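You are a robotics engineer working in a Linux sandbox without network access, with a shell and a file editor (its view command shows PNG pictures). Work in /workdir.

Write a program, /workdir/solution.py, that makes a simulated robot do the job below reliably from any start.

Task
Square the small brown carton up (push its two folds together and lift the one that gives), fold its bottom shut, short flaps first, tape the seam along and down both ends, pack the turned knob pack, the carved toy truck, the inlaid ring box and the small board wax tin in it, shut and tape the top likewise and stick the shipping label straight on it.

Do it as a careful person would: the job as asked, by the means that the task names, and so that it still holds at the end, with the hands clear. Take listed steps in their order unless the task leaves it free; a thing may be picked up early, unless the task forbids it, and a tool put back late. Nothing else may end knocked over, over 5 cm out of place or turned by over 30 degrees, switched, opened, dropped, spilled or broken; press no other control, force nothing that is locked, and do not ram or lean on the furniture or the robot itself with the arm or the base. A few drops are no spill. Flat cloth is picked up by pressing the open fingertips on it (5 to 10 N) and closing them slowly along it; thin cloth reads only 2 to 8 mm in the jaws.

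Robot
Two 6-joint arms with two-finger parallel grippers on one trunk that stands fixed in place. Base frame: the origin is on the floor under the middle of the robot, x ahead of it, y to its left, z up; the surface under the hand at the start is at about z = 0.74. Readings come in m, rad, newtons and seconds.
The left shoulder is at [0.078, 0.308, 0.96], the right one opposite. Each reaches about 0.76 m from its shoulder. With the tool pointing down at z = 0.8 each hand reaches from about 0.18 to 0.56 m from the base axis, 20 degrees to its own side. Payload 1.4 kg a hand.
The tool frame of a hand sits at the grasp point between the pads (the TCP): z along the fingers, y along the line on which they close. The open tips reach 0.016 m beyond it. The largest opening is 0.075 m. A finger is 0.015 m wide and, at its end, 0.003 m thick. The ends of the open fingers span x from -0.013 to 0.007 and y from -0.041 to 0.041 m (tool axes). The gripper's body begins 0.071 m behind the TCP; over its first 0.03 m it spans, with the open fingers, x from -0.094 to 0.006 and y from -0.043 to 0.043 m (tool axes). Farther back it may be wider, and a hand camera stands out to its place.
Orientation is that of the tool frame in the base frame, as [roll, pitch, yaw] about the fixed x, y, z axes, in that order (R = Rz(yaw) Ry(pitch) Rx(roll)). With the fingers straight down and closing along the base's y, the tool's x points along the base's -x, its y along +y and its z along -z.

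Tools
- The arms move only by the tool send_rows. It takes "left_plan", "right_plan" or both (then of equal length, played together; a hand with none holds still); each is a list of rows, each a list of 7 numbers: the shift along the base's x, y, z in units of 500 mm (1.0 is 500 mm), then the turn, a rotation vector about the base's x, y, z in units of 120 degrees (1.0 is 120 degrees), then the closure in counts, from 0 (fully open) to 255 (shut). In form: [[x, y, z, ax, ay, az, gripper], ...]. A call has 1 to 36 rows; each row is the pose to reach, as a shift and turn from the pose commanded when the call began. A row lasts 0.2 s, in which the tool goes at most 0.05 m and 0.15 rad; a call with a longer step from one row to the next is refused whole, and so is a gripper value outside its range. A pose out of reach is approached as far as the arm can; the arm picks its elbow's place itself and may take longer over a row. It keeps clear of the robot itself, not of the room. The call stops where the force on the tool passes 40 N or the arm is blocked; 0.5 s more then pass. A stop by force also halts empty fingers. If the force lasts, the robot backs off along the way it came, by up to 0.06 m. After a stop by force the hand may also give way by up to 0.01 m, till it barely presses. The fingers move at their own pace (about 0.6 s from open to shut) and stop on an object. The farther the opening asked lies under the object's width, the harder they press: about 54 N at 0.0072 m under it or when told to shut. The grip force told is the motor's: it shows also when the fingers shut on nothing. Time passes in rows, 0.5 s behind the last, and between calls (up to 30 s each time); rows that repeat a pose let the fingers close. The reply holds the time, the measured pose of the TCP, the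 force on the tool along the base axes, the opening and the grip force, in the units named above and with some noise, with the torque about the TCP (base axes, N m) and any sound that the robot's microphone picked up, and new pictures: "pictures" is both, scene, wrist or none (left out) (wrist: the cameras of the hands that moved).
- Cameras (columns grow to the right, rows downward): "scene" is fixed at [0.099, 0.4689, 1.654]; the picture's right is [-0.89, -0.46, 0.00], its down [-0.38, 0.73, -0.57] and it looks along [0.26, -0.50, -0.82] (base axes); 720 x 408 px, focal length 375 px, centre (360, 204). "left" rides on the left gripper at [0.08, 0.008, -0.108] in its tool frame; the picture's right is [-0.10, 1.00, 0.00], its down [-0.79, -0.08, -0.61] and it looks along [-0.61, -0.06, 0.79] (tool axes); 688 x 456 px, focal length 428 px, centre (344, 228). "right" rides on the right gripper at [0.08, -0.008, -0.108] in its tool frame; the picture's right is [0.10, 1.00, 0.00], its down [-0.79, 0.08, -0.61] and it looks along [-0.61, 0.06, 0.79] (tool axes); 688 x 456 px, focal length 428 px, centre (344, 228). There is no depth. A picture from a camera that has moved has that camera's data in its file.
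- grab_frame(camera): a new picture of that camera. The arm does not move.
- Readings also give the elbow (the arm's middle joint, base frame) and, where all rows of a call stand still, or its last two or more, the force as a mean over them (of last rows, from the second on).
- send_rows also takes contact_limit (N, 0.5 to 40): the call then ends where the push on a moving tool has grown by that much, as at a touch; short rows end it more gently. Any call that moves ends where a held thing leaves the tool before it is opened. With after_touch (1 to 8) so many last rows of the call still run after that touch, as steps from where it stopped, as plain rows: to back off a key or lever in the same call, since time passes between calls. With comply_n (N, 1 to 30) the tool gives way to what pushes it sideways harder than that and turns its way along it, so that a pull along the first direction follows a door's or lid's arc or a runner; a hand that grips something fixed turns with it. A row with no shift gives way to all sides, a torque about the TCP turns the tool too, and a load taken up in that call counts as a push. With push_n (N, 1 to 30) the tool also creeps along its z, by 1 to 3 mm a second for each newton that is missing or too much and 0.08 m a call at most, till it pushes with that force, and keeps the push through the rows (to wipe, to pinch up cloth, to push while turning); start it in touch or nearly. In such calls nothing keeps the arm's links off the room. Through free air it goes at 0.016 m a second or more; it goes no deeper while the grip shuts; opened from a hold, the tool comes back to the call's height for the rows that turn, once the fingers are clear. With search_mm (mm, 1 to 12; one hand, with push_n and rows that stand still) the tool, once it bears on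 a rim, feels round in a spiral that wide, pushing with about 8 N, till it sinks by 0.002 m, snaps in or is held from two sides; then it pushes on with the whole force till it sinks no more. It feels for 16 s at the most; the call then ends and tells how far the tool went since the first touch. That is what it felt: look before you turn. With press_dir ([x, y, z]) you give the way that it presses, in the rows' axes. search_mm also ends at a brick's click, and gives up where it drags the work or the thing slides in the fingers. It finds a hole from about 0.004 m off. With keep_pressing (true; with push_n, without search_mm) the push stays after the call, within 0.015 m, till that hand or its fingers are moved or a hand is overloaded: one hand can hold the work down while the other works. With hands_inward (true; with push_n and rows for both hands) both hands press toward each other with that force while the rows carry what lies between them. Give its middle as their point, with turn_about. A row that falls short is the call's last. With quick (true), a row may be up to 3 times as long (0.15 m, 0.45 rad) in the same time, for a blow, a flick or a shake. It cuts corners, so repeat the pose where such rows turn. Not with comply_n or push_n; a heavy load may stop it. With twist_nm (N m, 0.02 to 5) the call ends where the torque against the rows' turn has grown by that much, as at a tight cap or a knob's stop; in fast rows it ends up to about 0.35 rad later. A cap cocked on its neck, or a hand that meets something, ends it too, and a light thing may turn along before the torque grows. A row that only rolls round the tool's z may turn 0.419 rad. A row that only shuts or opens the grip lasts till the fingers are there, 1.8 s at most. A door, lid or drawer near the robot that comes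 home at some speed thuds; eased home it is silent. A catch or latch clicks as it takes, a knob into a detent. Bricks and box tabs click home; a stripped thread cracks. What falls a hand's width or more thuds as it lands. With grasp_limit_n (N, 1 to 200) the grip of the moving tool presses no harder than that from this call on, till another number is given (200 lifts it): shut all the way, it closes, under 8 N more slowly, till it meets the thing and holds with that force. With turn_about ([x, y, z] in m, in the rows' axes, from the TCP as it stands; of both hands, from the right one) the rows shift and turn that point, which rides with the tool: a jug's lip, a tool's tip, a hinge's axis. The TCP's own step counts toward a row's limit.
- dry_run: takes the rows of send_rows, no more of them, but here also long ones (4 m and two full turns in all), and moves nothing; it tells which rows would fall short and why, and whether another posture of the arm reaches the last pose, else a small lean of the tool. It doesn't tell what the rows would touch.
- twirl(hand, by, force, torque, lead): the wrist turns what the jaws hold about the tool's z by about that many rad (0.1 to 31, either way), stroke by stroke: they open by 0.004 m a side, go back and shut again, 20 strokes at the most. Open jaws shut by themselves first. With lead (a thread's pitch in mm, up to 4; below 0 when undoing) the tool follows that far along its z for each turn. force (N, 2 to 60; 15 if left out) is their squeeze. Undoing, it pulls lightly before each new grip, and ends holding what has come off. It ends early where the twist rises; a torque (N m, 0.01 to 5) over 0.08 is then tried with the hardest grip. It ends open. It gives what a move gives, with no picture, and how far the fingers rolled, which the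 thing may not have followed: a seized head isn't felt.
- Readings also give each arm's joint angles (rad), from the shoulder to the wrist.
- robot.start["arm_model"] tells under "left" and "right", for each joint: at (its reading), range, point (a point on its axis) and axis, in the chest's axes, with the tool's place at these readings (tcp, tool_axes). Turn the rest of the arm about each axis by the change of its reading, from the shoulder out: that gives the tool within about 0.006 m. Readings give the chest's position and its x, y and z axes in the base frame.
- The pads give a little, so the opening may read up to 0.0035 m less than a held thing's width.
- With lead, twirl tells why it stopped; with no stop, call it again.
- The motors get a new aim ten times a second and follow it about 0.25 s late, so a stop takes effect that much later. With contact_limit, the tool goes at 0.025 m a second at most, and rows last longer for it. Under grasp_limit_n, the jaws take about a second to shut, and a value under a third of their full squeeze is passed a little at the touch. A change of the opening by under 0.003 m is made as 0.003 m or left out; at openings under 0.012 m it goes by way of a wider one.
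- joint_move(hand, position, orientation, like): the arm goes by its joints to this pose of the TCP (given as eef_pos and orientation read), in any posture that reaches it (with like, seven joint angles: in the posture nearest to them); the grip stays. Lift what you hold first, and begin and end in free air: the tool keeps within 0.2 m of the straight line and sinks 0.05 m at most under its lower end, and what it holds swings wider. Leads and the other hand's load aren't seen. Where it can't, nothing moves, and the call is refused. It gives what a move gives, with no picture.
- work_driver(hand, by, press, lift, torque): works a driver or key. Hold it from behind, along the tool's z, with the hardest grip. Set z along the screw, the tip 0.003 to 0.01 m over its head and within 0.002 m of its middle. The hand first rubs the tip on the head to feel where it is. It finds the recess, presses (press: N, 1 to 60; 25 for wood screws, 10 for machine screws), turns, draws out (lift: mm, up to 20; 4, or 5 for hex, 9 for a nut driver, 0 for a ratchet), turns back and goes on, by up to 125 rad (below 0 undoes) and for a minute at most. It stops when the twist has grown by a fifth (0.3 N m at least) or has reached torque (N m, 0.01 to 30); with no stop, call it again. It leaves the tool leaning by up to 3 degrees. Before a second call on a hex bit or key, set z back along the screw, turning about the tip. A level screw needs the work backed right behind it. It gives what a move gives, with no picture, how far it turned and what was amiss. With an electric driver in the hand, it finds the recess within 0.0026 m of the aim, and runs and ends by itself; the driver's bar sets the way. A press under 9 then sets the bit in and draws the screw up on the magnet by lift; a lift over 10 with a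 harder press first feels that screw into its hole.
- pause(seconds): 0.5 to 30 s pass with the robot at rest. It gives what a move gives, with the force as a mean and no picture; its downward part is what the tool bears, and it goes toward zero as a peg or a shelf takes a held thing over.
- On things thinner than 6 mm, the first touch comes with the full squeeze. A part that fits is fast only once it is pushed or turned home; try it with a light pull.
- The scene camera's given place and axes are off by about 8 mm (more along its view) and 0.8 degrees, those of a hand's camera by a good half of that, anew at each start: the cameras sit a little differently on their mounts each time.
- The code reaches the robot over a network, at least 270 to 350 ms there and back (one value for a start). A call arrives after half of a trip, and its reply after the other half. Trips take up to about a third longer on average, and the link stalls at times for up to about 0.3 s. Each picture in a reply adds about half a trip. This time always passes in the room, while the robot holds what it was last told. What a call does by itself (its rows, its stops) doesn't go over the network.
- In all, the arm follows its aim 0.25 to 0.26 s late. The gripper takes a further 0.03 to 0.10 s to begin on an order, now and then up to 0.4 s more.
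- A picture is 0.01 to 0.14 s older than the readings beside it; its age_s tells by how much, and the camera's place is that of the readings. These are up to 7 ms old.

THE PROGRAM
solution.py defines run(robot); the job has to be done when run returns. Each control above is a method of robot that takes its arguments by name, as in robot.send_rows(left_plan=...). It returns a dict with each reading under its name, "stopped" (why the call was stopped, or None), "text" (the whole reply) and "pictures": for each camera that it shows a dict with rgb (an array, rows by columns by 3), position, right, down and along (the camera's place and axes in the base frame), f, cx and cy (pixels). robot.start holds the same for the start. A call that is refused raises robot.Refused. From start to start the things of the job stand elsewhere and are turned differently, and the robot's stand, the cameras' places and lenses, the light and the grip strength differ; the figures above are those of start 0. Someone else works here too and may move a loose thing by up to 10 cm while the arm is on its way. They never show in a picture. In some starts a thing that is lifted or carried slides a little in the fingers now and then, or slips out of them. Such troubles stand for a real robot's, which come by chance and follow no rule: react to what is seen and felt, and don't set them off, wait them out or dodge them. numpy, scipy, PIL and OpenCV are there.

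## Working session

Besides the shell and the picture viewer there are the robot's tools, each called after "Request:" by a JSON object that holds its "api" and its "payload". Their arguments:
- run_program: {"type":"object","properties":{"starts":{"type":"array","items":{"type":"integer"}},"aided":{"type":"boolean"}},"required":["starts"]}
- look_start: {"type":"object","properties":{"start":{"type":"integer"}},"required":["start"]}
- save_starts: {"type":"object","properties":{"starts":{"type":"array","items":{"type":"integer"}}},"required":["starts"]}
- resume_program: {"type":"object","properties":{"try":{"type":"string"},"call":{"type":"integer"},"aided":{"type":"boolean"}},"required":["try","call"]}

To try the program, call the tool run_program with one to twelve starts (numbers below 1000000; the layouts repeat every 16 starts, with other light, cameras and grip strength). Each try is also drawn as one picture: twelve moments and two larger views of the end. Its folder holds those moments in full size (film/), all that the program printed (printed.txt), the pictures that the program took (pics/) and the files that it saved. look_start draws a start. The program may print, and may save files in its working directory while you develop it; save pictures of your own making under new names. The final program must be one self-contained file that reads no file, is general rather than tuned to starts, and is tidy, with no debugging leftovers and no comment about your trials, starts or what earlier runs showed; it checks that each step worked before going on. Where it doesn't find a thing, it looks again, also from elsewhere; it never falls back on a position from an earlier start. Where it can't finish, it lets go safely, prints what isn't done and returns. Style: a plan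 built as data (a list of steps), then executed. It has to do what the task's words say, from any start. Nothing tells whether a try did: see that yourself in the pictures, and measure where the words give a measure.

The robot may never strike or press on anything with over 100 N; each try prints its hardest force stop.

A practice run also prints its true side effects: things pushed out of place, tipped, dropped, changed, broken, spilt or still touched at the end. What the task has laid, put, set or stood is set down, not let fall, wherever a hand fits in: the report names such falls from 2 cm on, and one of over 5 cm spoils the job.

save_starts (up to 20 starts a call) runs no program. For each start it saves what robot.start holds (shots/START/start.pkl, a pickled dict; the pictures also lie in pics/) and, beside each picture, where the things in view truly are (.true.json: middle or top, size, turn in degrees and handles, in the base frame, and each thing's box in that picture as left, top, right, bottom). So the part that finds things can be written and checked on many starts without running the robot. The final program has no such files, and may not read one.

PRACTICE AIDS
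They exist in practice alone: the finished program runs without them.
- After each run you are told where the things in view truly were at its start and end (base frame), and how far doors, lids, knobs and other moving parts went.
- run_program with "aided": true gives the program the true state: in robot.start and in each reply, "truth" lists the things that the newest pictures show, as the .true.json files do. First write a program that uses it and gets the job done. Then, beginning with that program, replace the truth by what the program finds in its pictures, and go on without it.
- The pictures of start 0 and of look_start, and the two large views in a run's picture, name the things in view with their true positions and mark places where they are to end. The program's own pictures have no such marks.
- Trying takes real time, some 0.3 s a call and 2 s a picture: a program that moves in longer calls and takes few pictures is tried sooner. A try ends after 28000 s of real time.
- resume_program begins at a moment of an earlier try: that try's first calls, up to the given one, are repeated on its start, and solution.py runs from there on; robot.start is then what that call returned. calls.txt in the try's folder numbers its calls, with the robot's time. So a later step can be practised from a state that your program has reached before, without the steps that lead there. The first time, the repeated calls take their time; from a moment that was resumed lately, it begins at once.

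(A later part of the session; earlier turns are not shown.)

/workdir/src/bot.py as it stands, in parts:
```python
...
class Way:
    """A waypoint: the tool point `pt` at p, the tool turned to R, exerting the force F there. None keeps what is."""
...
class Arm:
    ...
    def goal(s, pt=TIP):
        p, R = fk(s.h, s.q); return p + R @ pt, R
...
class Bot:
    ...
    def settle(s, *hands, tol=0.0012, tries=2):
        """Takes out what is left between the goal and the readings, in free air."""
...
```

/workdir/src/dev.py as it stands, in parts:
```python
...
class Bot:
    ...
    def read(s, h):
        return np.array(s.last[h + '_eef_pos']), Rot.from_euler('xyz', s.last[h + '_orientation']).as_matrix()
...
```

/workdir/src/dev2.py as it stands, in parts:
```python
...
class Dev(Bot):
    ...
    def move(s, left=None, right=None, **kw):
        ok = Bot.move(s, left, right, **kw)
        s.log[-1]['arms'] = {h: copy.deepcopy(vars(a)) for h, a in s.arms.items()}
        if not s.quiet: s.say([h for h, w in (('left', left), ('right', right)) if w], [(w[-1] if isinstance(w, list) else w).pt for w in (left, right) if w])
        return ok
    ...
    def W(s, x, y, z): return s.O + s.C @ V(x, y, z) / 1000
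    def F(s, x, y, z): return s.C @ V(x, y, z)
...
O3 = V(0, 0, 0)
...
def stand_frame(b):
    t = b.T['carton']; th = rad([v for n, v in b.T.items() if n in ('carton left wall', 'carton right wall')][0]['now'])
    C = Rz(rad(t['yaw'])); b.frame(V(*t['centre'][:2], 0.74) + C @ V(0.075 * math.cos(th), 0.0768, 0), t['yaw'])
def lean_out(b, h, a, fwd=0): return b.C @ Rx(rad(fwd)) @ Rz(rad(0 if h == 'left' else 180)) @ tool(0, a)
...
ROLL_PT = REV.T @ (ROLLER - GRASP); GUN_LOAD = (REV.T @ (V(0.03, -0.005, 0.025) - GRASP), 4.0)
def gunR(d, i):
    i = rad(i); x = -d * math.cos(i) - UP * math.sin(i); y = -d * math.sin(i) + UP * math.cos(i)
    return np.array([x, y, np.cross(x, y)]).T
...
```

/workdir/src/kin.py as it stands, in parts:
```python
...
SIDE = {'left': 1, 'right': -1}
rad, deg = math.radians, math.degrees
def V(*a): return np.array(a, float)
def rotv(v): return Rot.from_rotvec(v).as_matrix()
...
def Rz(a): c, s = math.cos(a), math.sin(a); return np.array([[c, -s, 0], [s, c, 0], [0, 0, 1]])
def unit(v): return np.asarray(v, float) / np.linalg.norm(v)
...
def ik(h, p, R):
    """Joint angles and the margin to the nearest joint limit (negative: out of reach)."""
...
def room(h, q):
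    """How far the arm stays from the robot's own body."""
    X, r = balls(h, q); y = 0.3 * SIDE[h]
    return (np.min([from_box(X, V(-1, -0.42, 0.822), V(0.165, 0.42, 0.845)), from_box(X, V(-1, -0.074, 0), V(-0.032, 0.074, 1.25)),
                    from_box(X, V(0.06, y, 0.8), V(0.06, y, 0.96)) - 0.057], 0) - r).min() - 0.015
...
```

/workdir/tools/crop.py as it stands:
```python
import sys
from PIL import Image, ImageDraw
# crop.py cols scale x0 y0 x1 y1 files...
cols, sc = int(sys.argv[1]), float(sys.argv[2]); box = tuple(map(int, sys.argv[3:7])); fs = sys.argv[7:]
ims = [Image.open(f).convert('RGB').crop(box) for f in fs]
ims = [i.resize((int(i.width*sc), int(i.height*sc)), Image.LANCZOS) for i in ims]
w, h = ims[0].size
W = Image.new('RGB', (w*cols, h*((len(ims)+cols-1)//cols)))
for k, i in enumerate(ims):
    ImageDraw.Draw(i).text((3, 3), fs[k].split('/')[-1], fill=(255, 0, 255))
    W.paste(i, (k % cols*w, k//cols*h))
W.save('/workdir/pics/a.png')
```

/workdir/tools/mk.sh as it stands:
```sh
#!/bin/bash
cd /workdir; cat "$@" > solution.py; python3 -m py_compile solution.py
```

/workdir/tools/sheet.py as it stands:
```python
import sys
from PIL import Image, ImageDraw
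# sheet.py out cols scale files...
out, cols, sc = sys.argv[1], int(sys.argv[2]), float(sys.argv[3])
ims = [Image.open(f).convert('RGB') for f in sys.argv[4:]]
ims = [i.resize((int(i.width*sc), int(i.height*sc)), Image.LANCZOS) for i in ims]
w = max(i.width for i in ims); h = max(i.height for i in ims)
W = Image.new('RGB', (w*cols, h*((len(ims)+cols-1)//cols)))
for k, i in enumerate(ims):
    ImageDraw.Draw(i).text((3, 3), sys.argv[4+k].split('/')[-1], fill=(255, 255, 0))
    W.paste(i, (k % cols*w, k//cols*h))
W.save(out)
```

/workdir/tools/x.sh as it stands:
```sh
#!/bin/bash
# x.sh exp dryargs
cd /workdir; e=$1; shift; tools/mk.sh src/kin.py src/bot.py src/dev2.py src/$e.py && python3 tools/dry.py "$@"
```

View /workdir/pics/a.png

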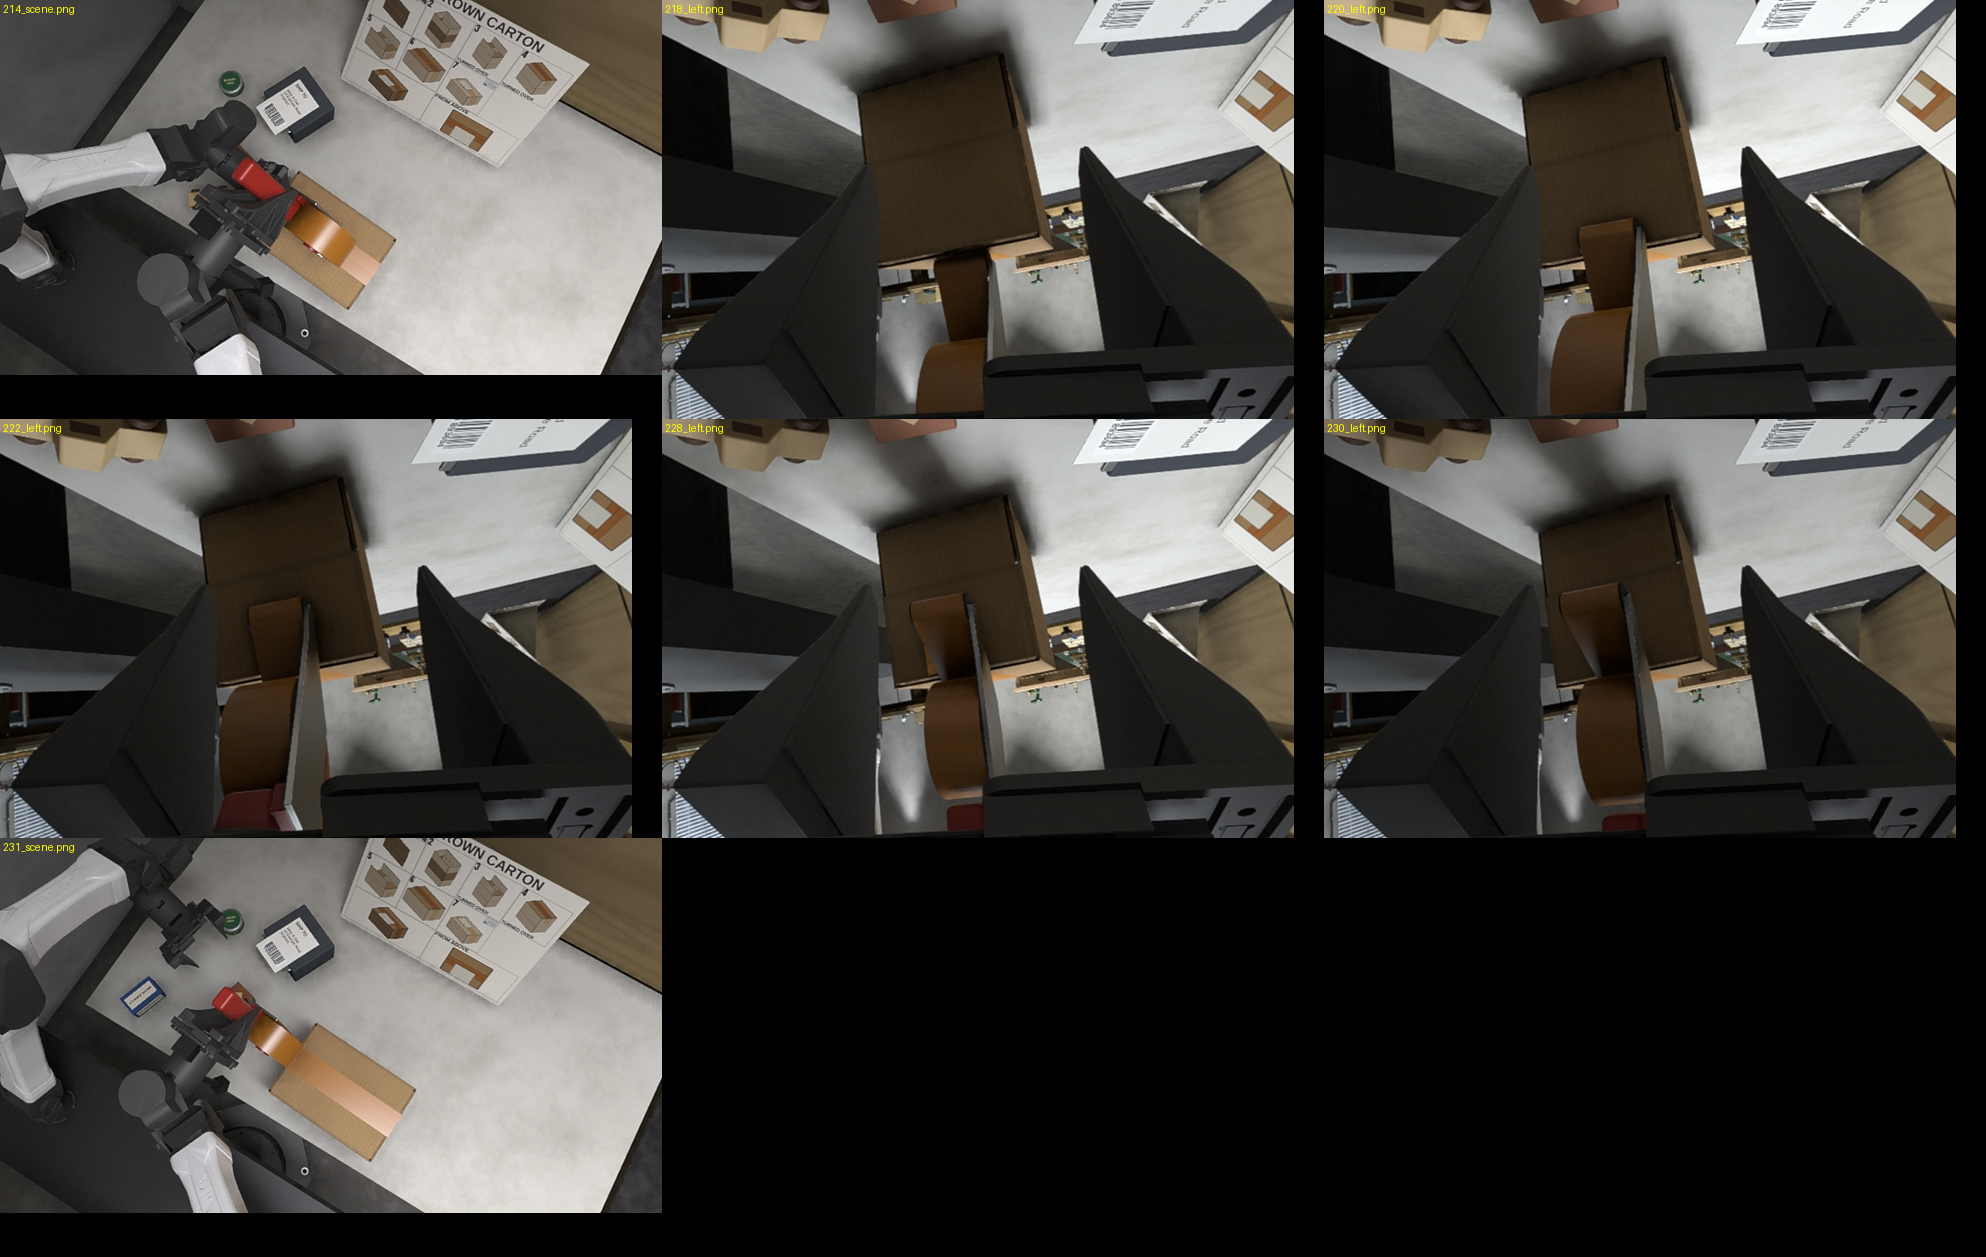

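```bash
cd /workdir; cat >> src/dev2.py <<'E'
def eye_pose(h, eye, at):
    s = SIDE[h]; al = unit(V(-0.61, -0.06 * s, 0.79)); dn = V(-0.79, -0.08 * s, -0.61); dn = unit(dn - al * (dn @ al)); Rc = np.array([np.cross(dn, al), dn, al]).T
    a = unit(at - eye); best = []
    for r in range(0, 360, 10):
        d = rotv(a * rad(r)) @ unit(np.cross(a, np.cross(V(0, 0, 1), a))); R = np.array([np.cross(d, a), d, a]).T @ Rc.T
        p = eye - R @ V(0.08, 0.008 * s, -0.108); q, m = ik(h, p, R)
        if room(h, q) > 0: best.append((m, r, p, R))
    m, r, p, R = max(best)
    return Way(p, R, 0, pt=O3, joints=True)
def stow_gun(b):
    Z = Rz(rad(62)); g3 = V(0.37, -0.55, 0.765) + Z @ V(0.025, 0, 0); up = V(0, 0, 0.1); b.quiet = True
    stand_frame(b); d = -b.C[:, 0]
    b.move(right=[Way(b.right.goal(ROLL_PT)[0] + V(0, 0, 0.11), gunR(d, 45) @ REV, pt=ROLL_PT), Way(V(0.37, -0.35, 0.98), pt=ROLL_PT, joints=True), Way(g3 + up * 1.8, Z @ REV, pt=O3, joints=True), Way(g3 + up / 12, pt=O3)], turn=0.1, hold=1); b.settle('right')
    b.right.load = None
    b.move(right=Way(g3, pt=O3), hold=1); b.move(right=Way(grip=90, pt=O3), hold=3); b.move(right=Way(g3 + up * 1.5, pt=O3)); b.quiet = False
E
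cat > src/e18.py <<'E'
def make(robot): return Dev(robot, 9, ('039_start9', 178))
def main(b):
    stand_frame(b); W = b.W
    stow_gun(b)
    b.move(left=eye_pose('left', W(-340, 40, 230), W(-113, 0, 150)), right=eye_pose('right', W(340, 40, 260), W(113, 0, 150)), hold=1, pictures='both')
E
tools/x.sh e18 039_start9 178
```

```text
dry ok
```

Request:
{"api": "resume_program", "payload": {"try": "039_start9", "call": 178, "aided": true}}

```text
start 9: the program ran to its end; ended at 380 s after 1 calls; force stops 0; side effects: gp gun is still touched; picture: runs/040_start9/film.png
truly, at the start (base frame, m): small brown carton middle [0.464, -0.133, 0.742], turned -95.0 degrees; turned knob pack middle [0.32, 0.332, 0.758], turned -18.0 degrees; small brown carton inside top [0.419, -0.129, 0.818], turned -95.0 degrees; carved toy truck middle [0.323, 0.158, 0.759], turned -51.0 degrees; inlaid ring box middle [0.426, 0.146, 0.759], turned -104.0 degrees; small board wax tin middle [0.573, 0.263, 0.755], turned -50.0 degrees; shipping label middle [0.575, 0.106, 0.815], turned -115.0 degrees; small brown carton left bottom flap middle [0.382, -0.091, 0.748], turned to 0.0 degrees (shut 90.0, open 0.0); small brown carton front bottom flap middle [0.375, -0.125, 0.742], turned to 0.0 degrees (shut 90.0, open 0.0); small brown carton left wall middle [0.467, -0.098, 0.748], turned to 2.0 degrees (shut 90.0, open 0.0); small brown carton back bottom flap middle [0.362, -0.274, 0.751], turned to 0.0 degrees (shut 90.0, open 0.0); small brown carton left top flap middle [0.552, -0.106, 0.748], turned to 0.0 degrees (shut 90.0, open 0.0); small brown carton back wall middle [0.45, -0.283, 0.751], turned to 178.0 degrees (shut 90.0, open 0.0); small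 brown carton front top flap middle [0.552, -0.141, 0.742], turned to 0.0 degrees (shut 90.0, open 0.0); label feeder middle [0.599, 0.095, 0.777], turned -115.0 degrees; small brown carton back top flap middle [0.538, -0.291, 0.751], turned to 0.0 degrees (shut 90.0, open 0.0)
truly, at the end (base frame, m): small brown carton middle [0.283, -0.151, 0.866], turned -93.0 degrees; turned knob pack middle [0.32, 0.332, 0.758], turned -18.0 degrees; small brown carton inside top [0.36, -0.155, 0.911], turned -93.0 degrees; carved toy truck middle [0.323, 0.158, 0.759], turned -51.0 degrees; inlaid ring box middle [0.426, 0.146, 0.759], turned -104.0 degrees; small board wax tin middle [0.573, 0.263, 0.755], turned -50.0 degrees; shipping label middle [0.575, 0.106, 0.815], turned -115.0 degrees; red tape gun middle [0.375, 0.098, 1.096], turned -90.0 degrees; label feeder middle [0.599, 0.095, 0.777], turned -115.0 degrees; small brown carton left wall middle [0.366, -0.044, 0.866], turned to 89.8 degrees (shut 90.0, open 0.0); small brown carton left bottom flap middle [0.364, -0.082, 0.913], turned to 89.9 degrees (shut 90.0, open 0.0); small brown carton back bottom flap middle [0.398, -0.158, 0.917], turned to 90.0 degrees (shut 90.0, open 0.0); small brown carton back wall middle [0.437, -0.16, 0.866], turned to 90.2 degrees (shut 90.0, open 0.0); small brown carton front bottom flap middle [0.321, -0.153, 0.917], turned to 90.2 degrees (shut 90.0, open 0.0); small brown carton right bottom flap middle [0.356, -0.229, 0.913], turned to 89.9 degrees (shut 90.0, open 0.0)
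truly, parts that move: small brown carton left bottom flap turns from 90 (shut) to 0 (open) degrees: 0 at the start, 0 to 90 on the way, 89.9 at the end; small brown carton front bottom flap turns from 90 (shut) to 0 (open) degrees: 0 at the start, 0 to 90.3 on the way, 90.2 at the end; small brown carton left wall turns from 90 (shut) to 0 (open) degrees: 2 at the start, 2 to 89.9 on the way, 89.8 at the end; small brown carton back bottom flap turns from 90 (shut) to 0 (open) degrees: 0 at the start, 0 to 90.2 on the way, 90 at the end; small brown carton left top flap turns from 90 (shut) to 0 (open) degrees: 0 at the start, 0 to 0 on the way, 0 at the end; small brown carton back wall turns from 90 (shut) to 0 (open) degrees: 178 at the start, 90.1 to 178 on the way, 90.2 at the end; small brown carton front top flap turns from 90 (shut) to 0 (open) degrees: 0 at the start, 0 to 0 on the way, 0 at the end; small brown carton back top flap turns from 90 (shut) to 0 (open) degrees: 0 at the start, 0 to 0 on the way, 0 at the end
  NOTE None ['right hand out of reach, approached as far as the arm can: row 9 (row 9: the arm would meet the other arm; short by 0.003 m and 0.017 rad)']
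TROUBLE the right arm cannot reach [ 0.382 -0.528  0.765] [-0.88  1.31  2.49 -2.24  0.75 -0.68]
```

```bash
cd /workdir; ls runs/040_start9/pics; python3 tools/sheet.py pics/a.png 2 1.3 $(ls runs/040_start9/pics/*.png | tail -3)
```

```text
233_scene.json
233_scene.png
```

View /workdir/pics/a.png

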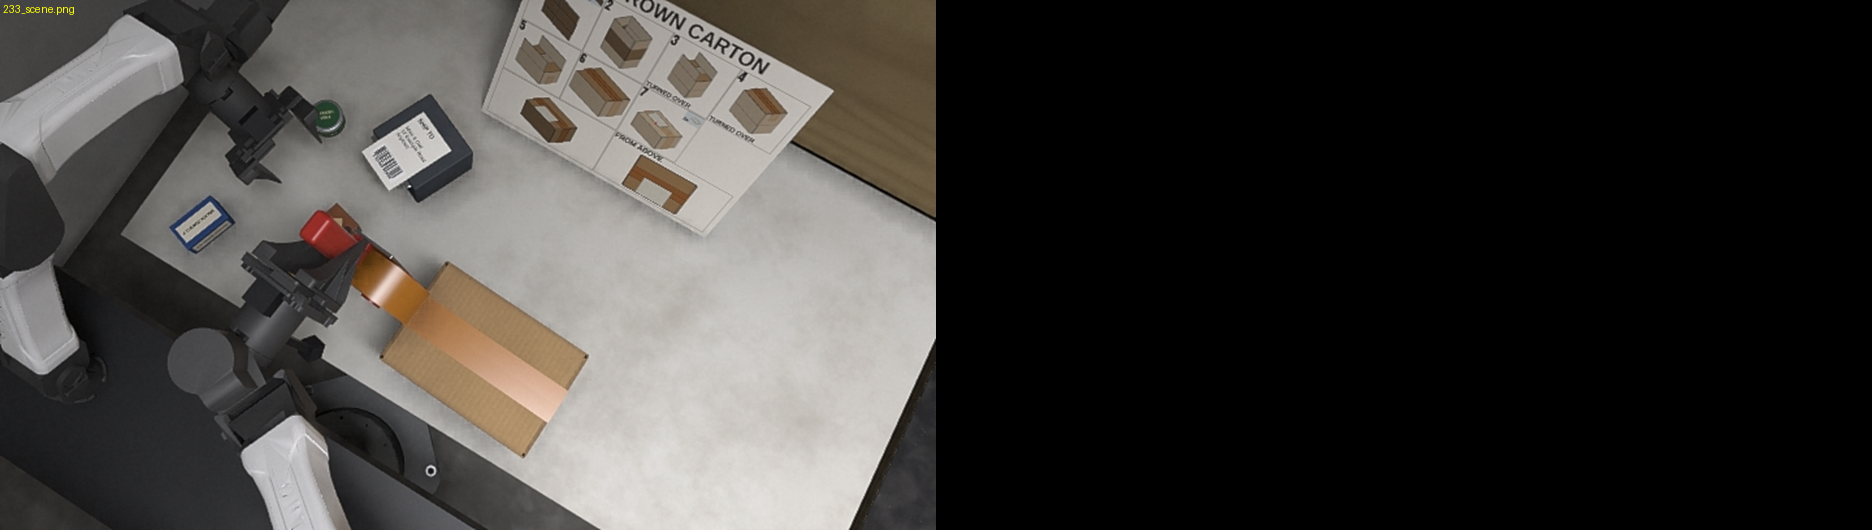

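```bash
cd /workdir; sed -i "s/    stow_gun(b)/    b.move(left=Way(V(0.4, 0.33, 0.92), pt=O3, joints=True)); stow_gun(b)/" src/e18.py; sed -i "s/V(0, 0, 0.11), gunR(d, 45)/V(0, 0, 0.11), gunR(d, 60)/" src/dev2.py; tools/x.sh e18 039_start9 178
```

```text
TROUBLE the left arm cannot reach [0.4  0.33 0.92] [-0.31  0.48  1.55  1.49  0.91 -2.29]
```

Request:
{"api": "resume_program", "payload": {"try": "039_start9", "call": 178, "aided": true}}

```text
start 9: the program ran to its end; ended at 377 s after 0 calls; force stops 0; side effects: gp gun is still touched; picture: runs/041_start9/film.png
truly, at the start (base frame, m): small brown carton middle [0.464, -0.133, 0.742], turned -95.0 degrees; turned knob pack middle [0.32, 0.332, 0.758], turned -18.0 degrees; small brown carton inside top [0.419, -0.129, 0.818], turned -95.0 degrees; carved toy truck middle [0.323, 0.158, 0.759], turned -51.0 degrees; inlaid ring box middle [0.426, 0.146, 0.759], turned -104.0 degrees; small board wax tin middle [0.573, 0.263, 0.755], turned -50.0 degrees; shipping label middle [0.575, 0.106, 0.815], turned -115.0 degrees; small brown carton left bottom flap middle [0.382, -0.091, 0.748], turned to 0.0 degrees (shut 90.0, open 0.0); small brown carton front bottom flap middle [0.375, -0.125, 0.742], turned to 0.0 degrees (shut 90.0, open 0.0); small brown carton left wall middle [0.467, -0.098, 0.748], turned to 2.0 degrees (shut 90.0, open 0.0); small brown carton back bottom flap middle [0.362, -0.274, 0.751], turned to 0.0 degrees (shut 90.0, open 0.0); small brown carton left top flap middle [0.552, -0.106, 0.748], turned to 0.0 degrees (shut 90.0, open 0.0); small brown carton back wall middle [0.45, -0.283, 0.751], turned to 178.0 degrees (shut 90.0, open 0.0); small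 brown carton front top flap middle [0.552, -0.141, 0.742], turned to 0.0 degrees (shut 90.0, open 0.0); label feeder middle [0.599, 0.095, 0.777], turned -115.0 degrees; small brown carton back top flap middle [0.538, -0.291, 0.751], turned to 0.0 degrees (shut 90.0, open 0.0)
truly, at the end (base frame, m): small brown carton middle [0.283, -0.151, 0.866], turned -93.0 degrees; turned knob pack middle [0.32, 0.332, 0.758], turned -18.0 degrees; small brown carton inside top [0.36, -0.155, 0.911], turned -93.0 degrees; carved toy truck middle [0.323, 0.158, 0.759], turned -51.0 degrees; inlaid ring box middle [0.426, 0.146, 0.759], turned -104.0 degrees; small board wax tin middle [0.573, 0.263, 0.755], turned -50.0 degrees; shipping label middle [0.575, 0.106, 0.815], turned -115.0 degrees; red tape gun middle [0.37, 0.011, 1.009], turned -79.0 degrees; small brown carton left bottom flap middle [0.364, -0.082, 0.913], turned to 89.9 degrees (shut 90.0, open 0.0); small brown carton left wall middle [0.366, -0.044, 0.866], turned to 89.8 degrees (shut 90.0, open 0.0); label feeder middle [0.599, 0.095, 0.777], turned -115.0 degrees; small brown carton back bottom flap middle [0.398, -0.158, 0.917], turned to 90.0 degrees (shut 90.0, open 0.0); small brown carton front bottom flap middle [0.321, -0.153, 0.917], turned to 90.2 degrees (shut 90.0, open 0.0); small brown carton back wall middle [0.437, -0.16, 0.866], turned to 90.2 degrees (shut 90.0, open 0.0); small brown carton left top flap middle [0.366, -0.044, 0.782], turned to 1.1 degrees (shut 90.0, open 0.0); small brown carton right bottom flap middle [0.356, -0.229, 0.913], turned to 89.9 degrees (shut 90.0, open 0.0)
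truly, parts that move: small brown carton left bottom flap turns from 90 (shut) to 0 (open) degrees: 0 at the start, 0 to 89.9 on the way, 89.9 at the end; small brown carton front bottom flap turns from 90 (shut) to 0 (open) degrees: 0 at the start, 0 to 90.2 on the way, 90.2 at the end; small brown carton left wall turns from 90 (shut) to 0 (open) degrees: 2 at the start, 2 to 89.8 on the way, 89.8 at the end; small brown carton back bottom flap turns from 90 (shut) to 0 (open) degrees: 0 at the start, 0 to 90 on the way, 90 at the end; small brown carton left top flap turns from 90 (shut) to 0 (open) degrees: 0 at the start, 0 to 1.1 on the way, 1.1 at the end; small brown carton back wall turns from 90 (shut) to 0 (open) degrees: 178 at the start, 90.2 to 178 on the way, 90.2 at the end; small brown carton front top flap turns from 90 (shut) to 0 (open) degrees: 0 at the start, 0 to 0 on the way, 0 at the end; small brown carton back top flap turns from 90 (shut) to 0 (open) degrees: 0 at the start, 0 to 0 on the way, 0 at the end
TROUBLE the left arm cannot reach [0.4  0.33 0.92] [-0.31  0.48  1.55  1.49  0.91 -2.29]
```

```bash
cd /workdir; sed -i "s/Way(V(0.4, 0.33, 0.92), pt=O3, joints=True)/Way(V(0.36, 0.36, 0.92), tool(0, 5), pt=O3, joints=True)/" src/e18.py; tools/x.sh e18 039_start9 178
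```

```text
dry ok
```

Request:
{"api": "resume_program", "payload": {"try": "039_start9", "call": 178, "aided": true}}

```text
start 9: the program ran to its end; ended at 407 s after 8 calls; force stops 0; side effects: none; picture: runs/042_start9/film.png
truly, at the start (base frame, m): small brown carton middle [0.464, -0.133, 0.742], turned -95.0 degrees; turned knob pack middle [0.32, 0.332, 0.758], turned -18.0 degrees; small brown carton inside top [0.419, -0.129, 0.818], turned -95.0 degrees; carved toy truck middle [0.323, 0.158, 0.759], turned -51.0 degrees; inlaid ring box middle [0.426, 0.146, 0.759], turned -104.0 degrees; small board wax tin middle [0.573, 0.263, 0.755], turned -50.0 degrees; shipping label middle [0.575, 0.106, 0.815], turned -115.0 degrees; small brown carton left bottom flap middle [0.382, -0.091, 0.748], turned to 0.0 degrees (shut 90.0, open 0.0); small brown carton front bottom flap middle [0.375, -0.125, 0.742], turned to 0.0 degrees (shut 90.0, open 0.0); small brown carton left wall middle [0.467, -0.098, 0.748], turned to 2.0 degrees (shut 90.0, open 0.0); small brown carton back bottom flap middle [0.362, -0.274, 0.751], turned to 0.0 degrees (shut 90.0, open 0.0); small brown carton left top flap middle [0.552, -0.106, 0.748], turned to 0.0 degrees (shut 90.0, open 0.0); small brown carton back wall middle [0.45, -0.283, 0.751], turned to 178.0 degrees (shut 90.0, open 0.0); small brown carton front top flap middle [0.552, -0.141, 0.742], turned to 0.0 degrees (shut 90.0, open 0.0); label feeder middle [0.599, 0.095, 0.777], turned -115.0 degrees; small brown carton back top flap middle [0.538, -0.291, 0.751], turned to 0.0 degrees (shut 90.0, open 0.0)
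truly, at the end (base frame, m): small brown carton middle [0.287, -0.127, 0.866], turned -93.0 degrees; small brown carton inside top [0.363, -0.131, 0.911], turned -93.0 degrees; carved toy truck middle [0.323, 0.158, 0.759], turned -51.0 degrees; small board wax tin middle [0.573, 0.263, 0.755], turned -50.0 degrees; shipping label middle [0.575, 0.106, 0.815], turned -115.0 degrees; small brown carton left wall middle [0.37, -0.019, 0.866], turned to 89.8 degrees (shut 90.0, open 0.0); small brown carton left bottom flap middle [0.367, -0.058, 0.913], turned to 89.9 degrees (shut 90.0, open 0.0); small brown carton right wall middle [0.358, -0.243, 0.866], turned to 89.8 degrees (shut 90.0, open 0.0); small brown carton left top flap middle [0.369, -0.02, 0.782], turned to 1.1 degrees (shut 90.0, open 0.0); small brown carton right bottom flap middle [0.359, -0.205, 0.913], turned to 89.9 degrees (shut 90.0, open 0.0); red tape gun middle [0.394, -0.468, 0.769], turned 61.0 degrees; small brown carton back bottom flap middle [0.402, -0.133, 0.917], turned to 90.0 degrees (shut 90.0, open 0.0); small brown carton front bottom flap middle [0.325, -0.129, 0.917], turned to 90.2 degrees (shut 90.0, open 0.0); small brown carton back wall middle [0.44, -0.135, 0.866], turned to 90.2 degrees (shut 90.0, open 0.0); small brown carton right top flap middle [0.357, -0.243, 0.782], turned to 0.0 degrees (shut 90.0, open 0.0); small brown carton back top flap middle [0.44, -0.135, 0.778], turned to 0.6 degrees (shut 90.0, open 0.0)
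truly, parts that move: small brown carton left bottom flap turns from 90 (shut) to 0 (open) degrees: 0 at the start, 0 to 89.9 on the way, 89.9 at the end; small brown carton front bottom flap turns from 90 (shut) to 0 (open) degrees: 0 at the start, 0 to 90.2 on the way, 90.2 at the end; small brown carton left wall turns from 90 (shut) to 0 (open) degrees: 2 at the start, 2 to 89.8 on the way, 89.8 at the end; small brown carton back bottom flap turns from 90 (shut) to 0 (open) degrees: 0 at the start, 0 to 90 on the way, 90 at the end; small brown carton left top flap turns from 90 (shut) to 0 (open) degrees: 0 at the start, 0 to 1.1 on the way, 1.1 at the end; small brown carton back wall turns from 90 (shut) to 0 (open) degrees: 178 at the start, 90.2 to 178 on the way, 90.2 at the end; small brown carton front top flap turns from 90 (shut) to 0 (open) degrees: 0 at the start, 0 to 0 on the way, 0 at the end; small brown carton back top flap turns from 90 (shut) to 0 (open) degrees: 0 at the start, 0 to 0.6 on the way, 0.6 at the end
#179 l [-511 -29 185] F[-0 1 -3] bb=90 bt=1 fb=90 lb=90 lt=1 lW=90 rb=90 c[283 -151 866] -93 t90
#186 l [-212 15 187] F[-0 -0 1] r [223 18 199] F[-0 0 -0] bb=90 bt=1 fb=90 lb=90 lt=1 lW=90 rb=90 rW=90 c[287 -127 866] -93 t90
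```

```bash
cd /workdir; ls runs/042_start9/pics; python3 tools/sheet.py pics/a.png 2 1.2 $(ls runs/042_start9/pics/*{left,right}.png | tail -2)
```

```text
234_scene.json
234_scene.png
243_left.json
243_left.png
243_right.json
243_right.png
243_scene.json
243_scene.png
```

View /workdir/pics/a.png

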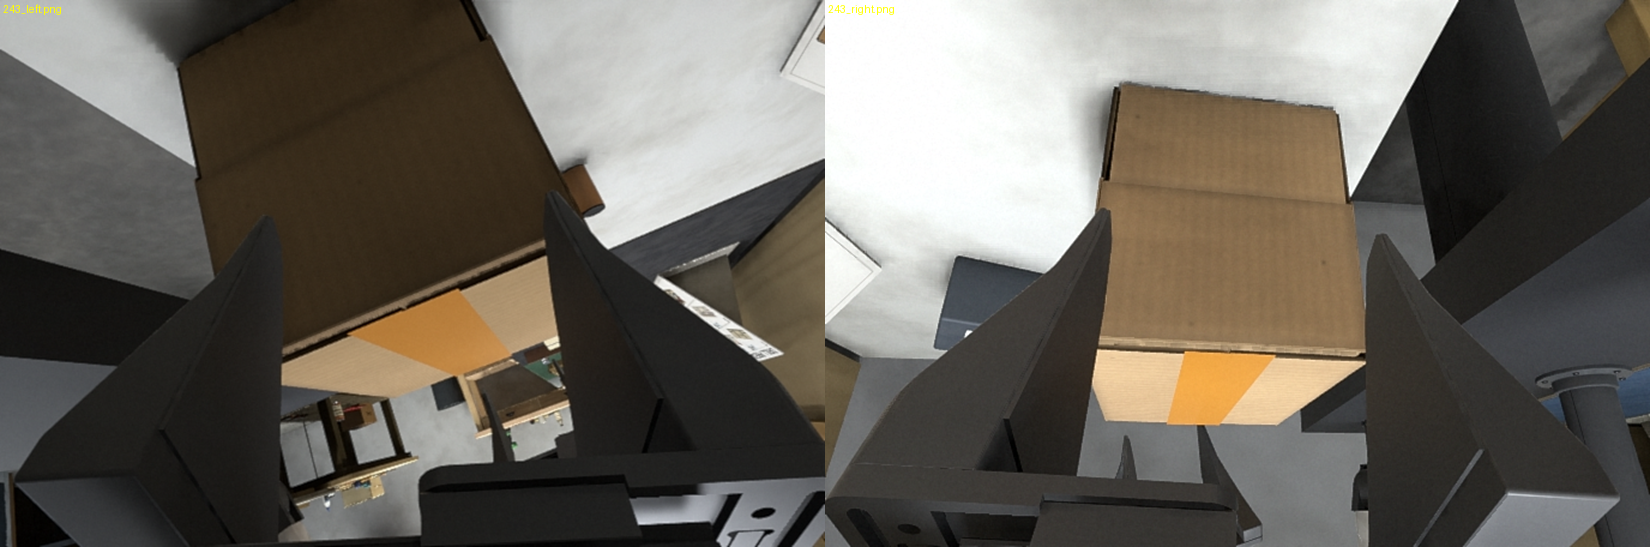

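```bash
cd /workdir; cat > src/e19.py <<'E'
def make(robot): return Dev(robot, 9, ('039_start9', 178))
def main(b):
    stand_frame(b); W, F = b.W, b.F; d = -b.C[:, 0]; b.mute = ('carton left bottom flap', 'carton right bottom flap', 'carton left wall', 'carton right wall')
    RP = ROLL_PT - V(0.007, 0, 0)
    def gun(x, z, i, fx=0, fz=0, y=0, **k): return Way(W(x, y, z), gunR(d, i) @ REV, pt=RP, F=F(fx, 0, fz), **k)
    b.move(right=[gun(-170, 230, 75), gun(0, 240, 65), gun(170, 230, 65), gun(160, 125, 70)], hold=1); stand_frame(b)
    b.move(left=[Way(W(-170, 0, 150), lean_out(b, 'left', 65), 0, joints=True), Way(W(-116, 0, 140))], hold=1); b.settle('left', 'right')
    for i, f, z0, z1 in ((70, 2, 115, 125), (70, 6, 125, 135), (85, 2, 135, 145), (85, 6, 145, 155), (100, 6, 155, 168)):
        b.move(right=gun(126, z0, i, -f), left=Way(F=F(f, 0, 0)), step=0.01, turn=0.06, hold=2)
        b.move(right=gun(126, z1, i, -f), step=0.004, hold=1)
    b.move(right=gun(200, 170, 80), left=Way(), step=0.01, hold=1)
    b.move(left=Way(W(-170, 0, 150))); stow_gun(b); stand_frame(b)
    b.move(right=eye_pose('right', W(340, 40, 260), W(113, 0, 150)), hold=1, pictures='wrist')
E
python3 - <<'E'
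s=open('/workdir/src/dev2.py').read()
s=s.replace("Way(V(0.37, -0.35, 0.98), pt=ROLL_PT, joints=True), Way(g3 + up * 1.8,","Way(V(0.37, -0.42, 0.98), pt=ROLL_PT, joints=True), Way(g3 + up * 2.4,")
open('/workdir/src/dev2.py','w').write(s)
E
tools/x.sh e19 039_start9 178
```

```text
#194 l [-166 -5 159] F[-3 -1 1] bb=90 bt=1 fb=90 ft=1 lt=1 c[283 -151 866] -93 t90
TROUBLE the right arm cannot reach [ 0.382 -0.528  1.005] [-0.73  0.55  1.03  1.57  1.57  1.33]
```

```bash
cd /workdir; sed -i "s/Way(g3 + up \* 2.4, Z @ REV, pt=O3, joints=True), Way(g3 + up \/ 12, pt=O3)/Way(g3 + up * 1.8 + V(0, -0.03, 0), Z @ REV, pt=O3, joints=True), Way(g3 + up \/ 12, pt=O3)/" src/dev2.py; tools/x.sh e19 039_start9 178
```

```text
dry ok
```

Request:
{"api": "resume_program", "payload": {"try": "039_start9", "call": 178, "aided": true}}

```text
start 9: the program ran to its end; ended at 436 s after 24 calls; force stops 0; side effects: none; picture: runs/043_start9/film.png
truly, at the start (base frame, m): small brown carton middle [0.464, -0.133, 0.742], turned -95.0 degrees; turned knob pack middle [0.32, 0.332, 0.758], turned -18.0 degrees; small brown carton inside top [0.419, -0.129, 0.818], turned -95.0 degrees; carved toy truck middle [0.323, 0.158, 0.759], turned -51.0 degrees; inlaid ring box middle [0.426, 0.146, 0.759], turned -104.0 degrees; small board wax tin middle [0.573, 0.263, 0.755], turned -50.0 degrees; shipping label middle [0.575, 0.106, 0.815], turned -115.0 degrees; small brown carton left bottom flap middle [0.382, -0.091, 0.748], turned to 0.0 degrees (shut 90.0, open 0.0); small brown carton front bottom flap middle [0.375, -0.125, 0.742], turned to 0.0 degrees (shut 90.0, open 0.0); small brown carton left wall middle [0.467, -0.098, 0.748], turned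 to 2.0 degrees (shut 90.0, open 0.0); small brown carton back bottom flap middle [0.362, -0.274, 0.751], turned to 0.0 degrees (shut 90.0, open 0.0); small brown carton left top flap middle [0.552, -0.106, 0.748], turned to 0.0 degrees (shut 90.0, open 0.0); small brown carton back wall middle [0.45, -0.283, 0.751], turned to 178.0 degrees (shut 90.0, open 0.0); small brown carton front top flap middle [0.552, -0.141, 0.742], turned to 0.0 degrees (shut 90.0, open 0.0); label feeder middle [0.599, 0.095, 0.777], turned -115.0 degrees; small brown carton back top flap middle [0.538, -0.291, 0.751], turned to 0.0 degrees (shut 90.0, open 0.0)
truly, at the end (base frame, m): small brown carton middle [0.278, -0.154, 0.866], turned -95.0 degrees; small brown carton inside top [0.354, -0.16, 0.911], turned -95.0 degrees; carved toy truck middle [0.323, 0.158, 0.759], turned -51.0 degrees; inlaid ring box middle [0.426, 0.146, 0.759], turned -104.0 degrees; small board wax tin middle [0.573, 0.263, 0.755], turned -50.0 degrees; shipping label middle [0.575, 0.106, 0.815], turned -115.0 degrees; small brown carton left wall middle [0.363, -0.049, 0.866], turned to 89.8 degrees (shut 90.0, open 0.0); small brown carton left bottom flap middle [0.36, -0.087, 0.913], turned to 89.7 degrees (shut 90.0, open 0.0); small brown carton right wall middle [0.346, -0.272, 0.866], turned to 89.8 degrees (shut 90.0, open 0.0); small brown carton left top flap middle [0.363, -0.05, 0.782], turned to 1.0 degrees (shut 90.0, open 0.0); small brown carton right bottom flap middle [0.349, -0.234, 0.913], turned to 89.7 degrees (shut 90.0, open 0.0); red tape gun middle [0.399, -0.461, 0.769], turned 61.0 degrees; small brown carton back bottom flap middle [0.393, -0.164, 0.917], turned to 89.8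 degrees (shut 90.0, open 0.0); small brown carton front bottom flap middle [0.316, -0.157, 0.917], turned to 90.0 degrees (shut 90.0, open 0.0); small brown carton right top flap middle [0.345, -0.272, 0.782], turned to 0.0 degrees (shut 90.0, open 0.0); small brown carton back wall middle [0.431, -0.167, 0.866], turned to 90.2 degrees (shut 90.0, open 0.0)
truly, parts that move: small brown carton left bottom flap turns from 90 (shut) to 0 (open) degrees: 0 at the start, 0 to 89.9 on the way, 89.7 at the end; small brown carton front bottom flap turns from 90 (shut) to 0 (open) degrees: 0 at the start, 0 to 90.2 on the way, 90 at the end; small brown carton left wall turns from 90 (shut) to 0 (open) degrees: 2 at the start, 2 to 89.8 on the way, 89.8 at the end; small brown carton back bottom flap turns from 90 (shut) to 0 (open) degrees: 0 at the start, 0 to 90 on the way, 89.8 at the end; small brown carton left top flap turns from 90 (shut) to 0 (open) degrees: 0 at the start, 0 to 1.1 on the way, 1 at the end; small brown carton back wall turns from 90 (shut) to 0 (open) degrees: 178 at the start, 90.2 to 178 on the way, 90.2 at the end; small brown carton front top flap turns from 90 (shut) to 0 (open) degrees: 0 at the start, 0 to 1.1 on the way, 1.1 at the end; small brown carton back top flap turns from 90 (shut) to 0 (open) degrees: 0 at the start, 0 to 0.7 on the way, 0.6 at the end
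#179 r [162 0 129] F[0 0 0] gap 21.8 bb=90 fb=90 c[283 -151 866] -93 t90
#180 l [-112 -3 147] F[-3 -1 2] bb=90 bt=1 fb=90 lt=1 c[282 -159 866] -93 t90
#181 l [-114 -1 139] F[-3 -1 2] r [124 21 323] F[-0 -6 1] gap 21.8 bb=90 bt=1 fb=90 lt=1 c[282 -159 866] -93 t90
#182 l [-116 3 141] F[-2 -1 2] r [124 19 327] F[0 -7 1] gap 21.8 bb=90 bt=1 fb=90 lt=1 c[282 -159 866] -93 t90
#183 l [-115 2 141] F[-1 -1 2] r [133 0 119] F[-2 2 -2] gap 21.8 bb=90 bt=1 fb=90 lt=1 c[283 -154 866] -94 t90
#184 r [132 -3 125] F[-2 2 -1] gap 21.8 bb=90 bt=1 fb=90 lt=1 c[281 -153 867] -94 t90
#185 l [-115 2 141] F[3 -1 2] r [128 -2 128] F[-5 4 -3] gap 21.8 bb=90 bt=1 fb=90 lt=1 c[281 -153 868] -94 t90
#186 r [125 1 141] F[-5 6 -5] gap 21.8 bb=90 bt=1 fb=90 lt=1 c[283 -154 874] -94 t90
#187 l [-117 1 140] F[0 -1 2] r [126 -0 138] F[-2 2 -2] gap 21.8 bb=90 bt=1 fb=90 lt=1 c[280 -152 866] -94 t90 heard: rip
#188 r [126 -3 144] F[-2 2 -1] gap 21.8 bb=90 bt=1 fb=90 lt=1 c[280 -152 866] -94 t90
#189 l [-116 1 141] F[4 -1 2] r [123 -3 144] F[-6 2 -1] gap 21.8 bb=90 bt=1 fb=90 lt=1 c[280 -152 866] -94 t90
#190 r [123 -7 148] F[-5 1 -0] gap 21.8 bb=90 bt=1 fb=90 lt=1 c[276 -152 868] -94 t90
#191 l [-115 1 142] F[4 -1 2] r [124 -7 149] F[-7 3 -2] gap 21.8 bb=90 bt=1 fb=90 ft=1 lt=1 c[278 -152 869] -94 t90
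#192 r [123 -4 163] F[-6 1 -0] gap 21.8 bb=90 bt=1 fb=90 ft=1 lt=1 c[279 -153 873] -94 t90
#193 l [-116 3 144] F[-2 -1 0] r [199 -4 168] F[0 2 -2] gap 21.8 bb=90 bt=1 fb=90 ft=1 lt=1 c[278 -154 866] -95 t90
#194 l [-167 -2 154] F[-3 -1 2] bb=90 bt=1 fb=90 lt=1 c[278 -154 866] -95 t90
#202 r [222 18 199] F[-0 0 0] bb=90 fb=90 lt=1 c[278 -154 866] -95 t90
```

```bash
cd /workdir; python3 tools/crop.py 1 2 200 50 560 400 $(ls runs/043_start9/pics/*right.png | tail -1)
```

```text
(no output)
```

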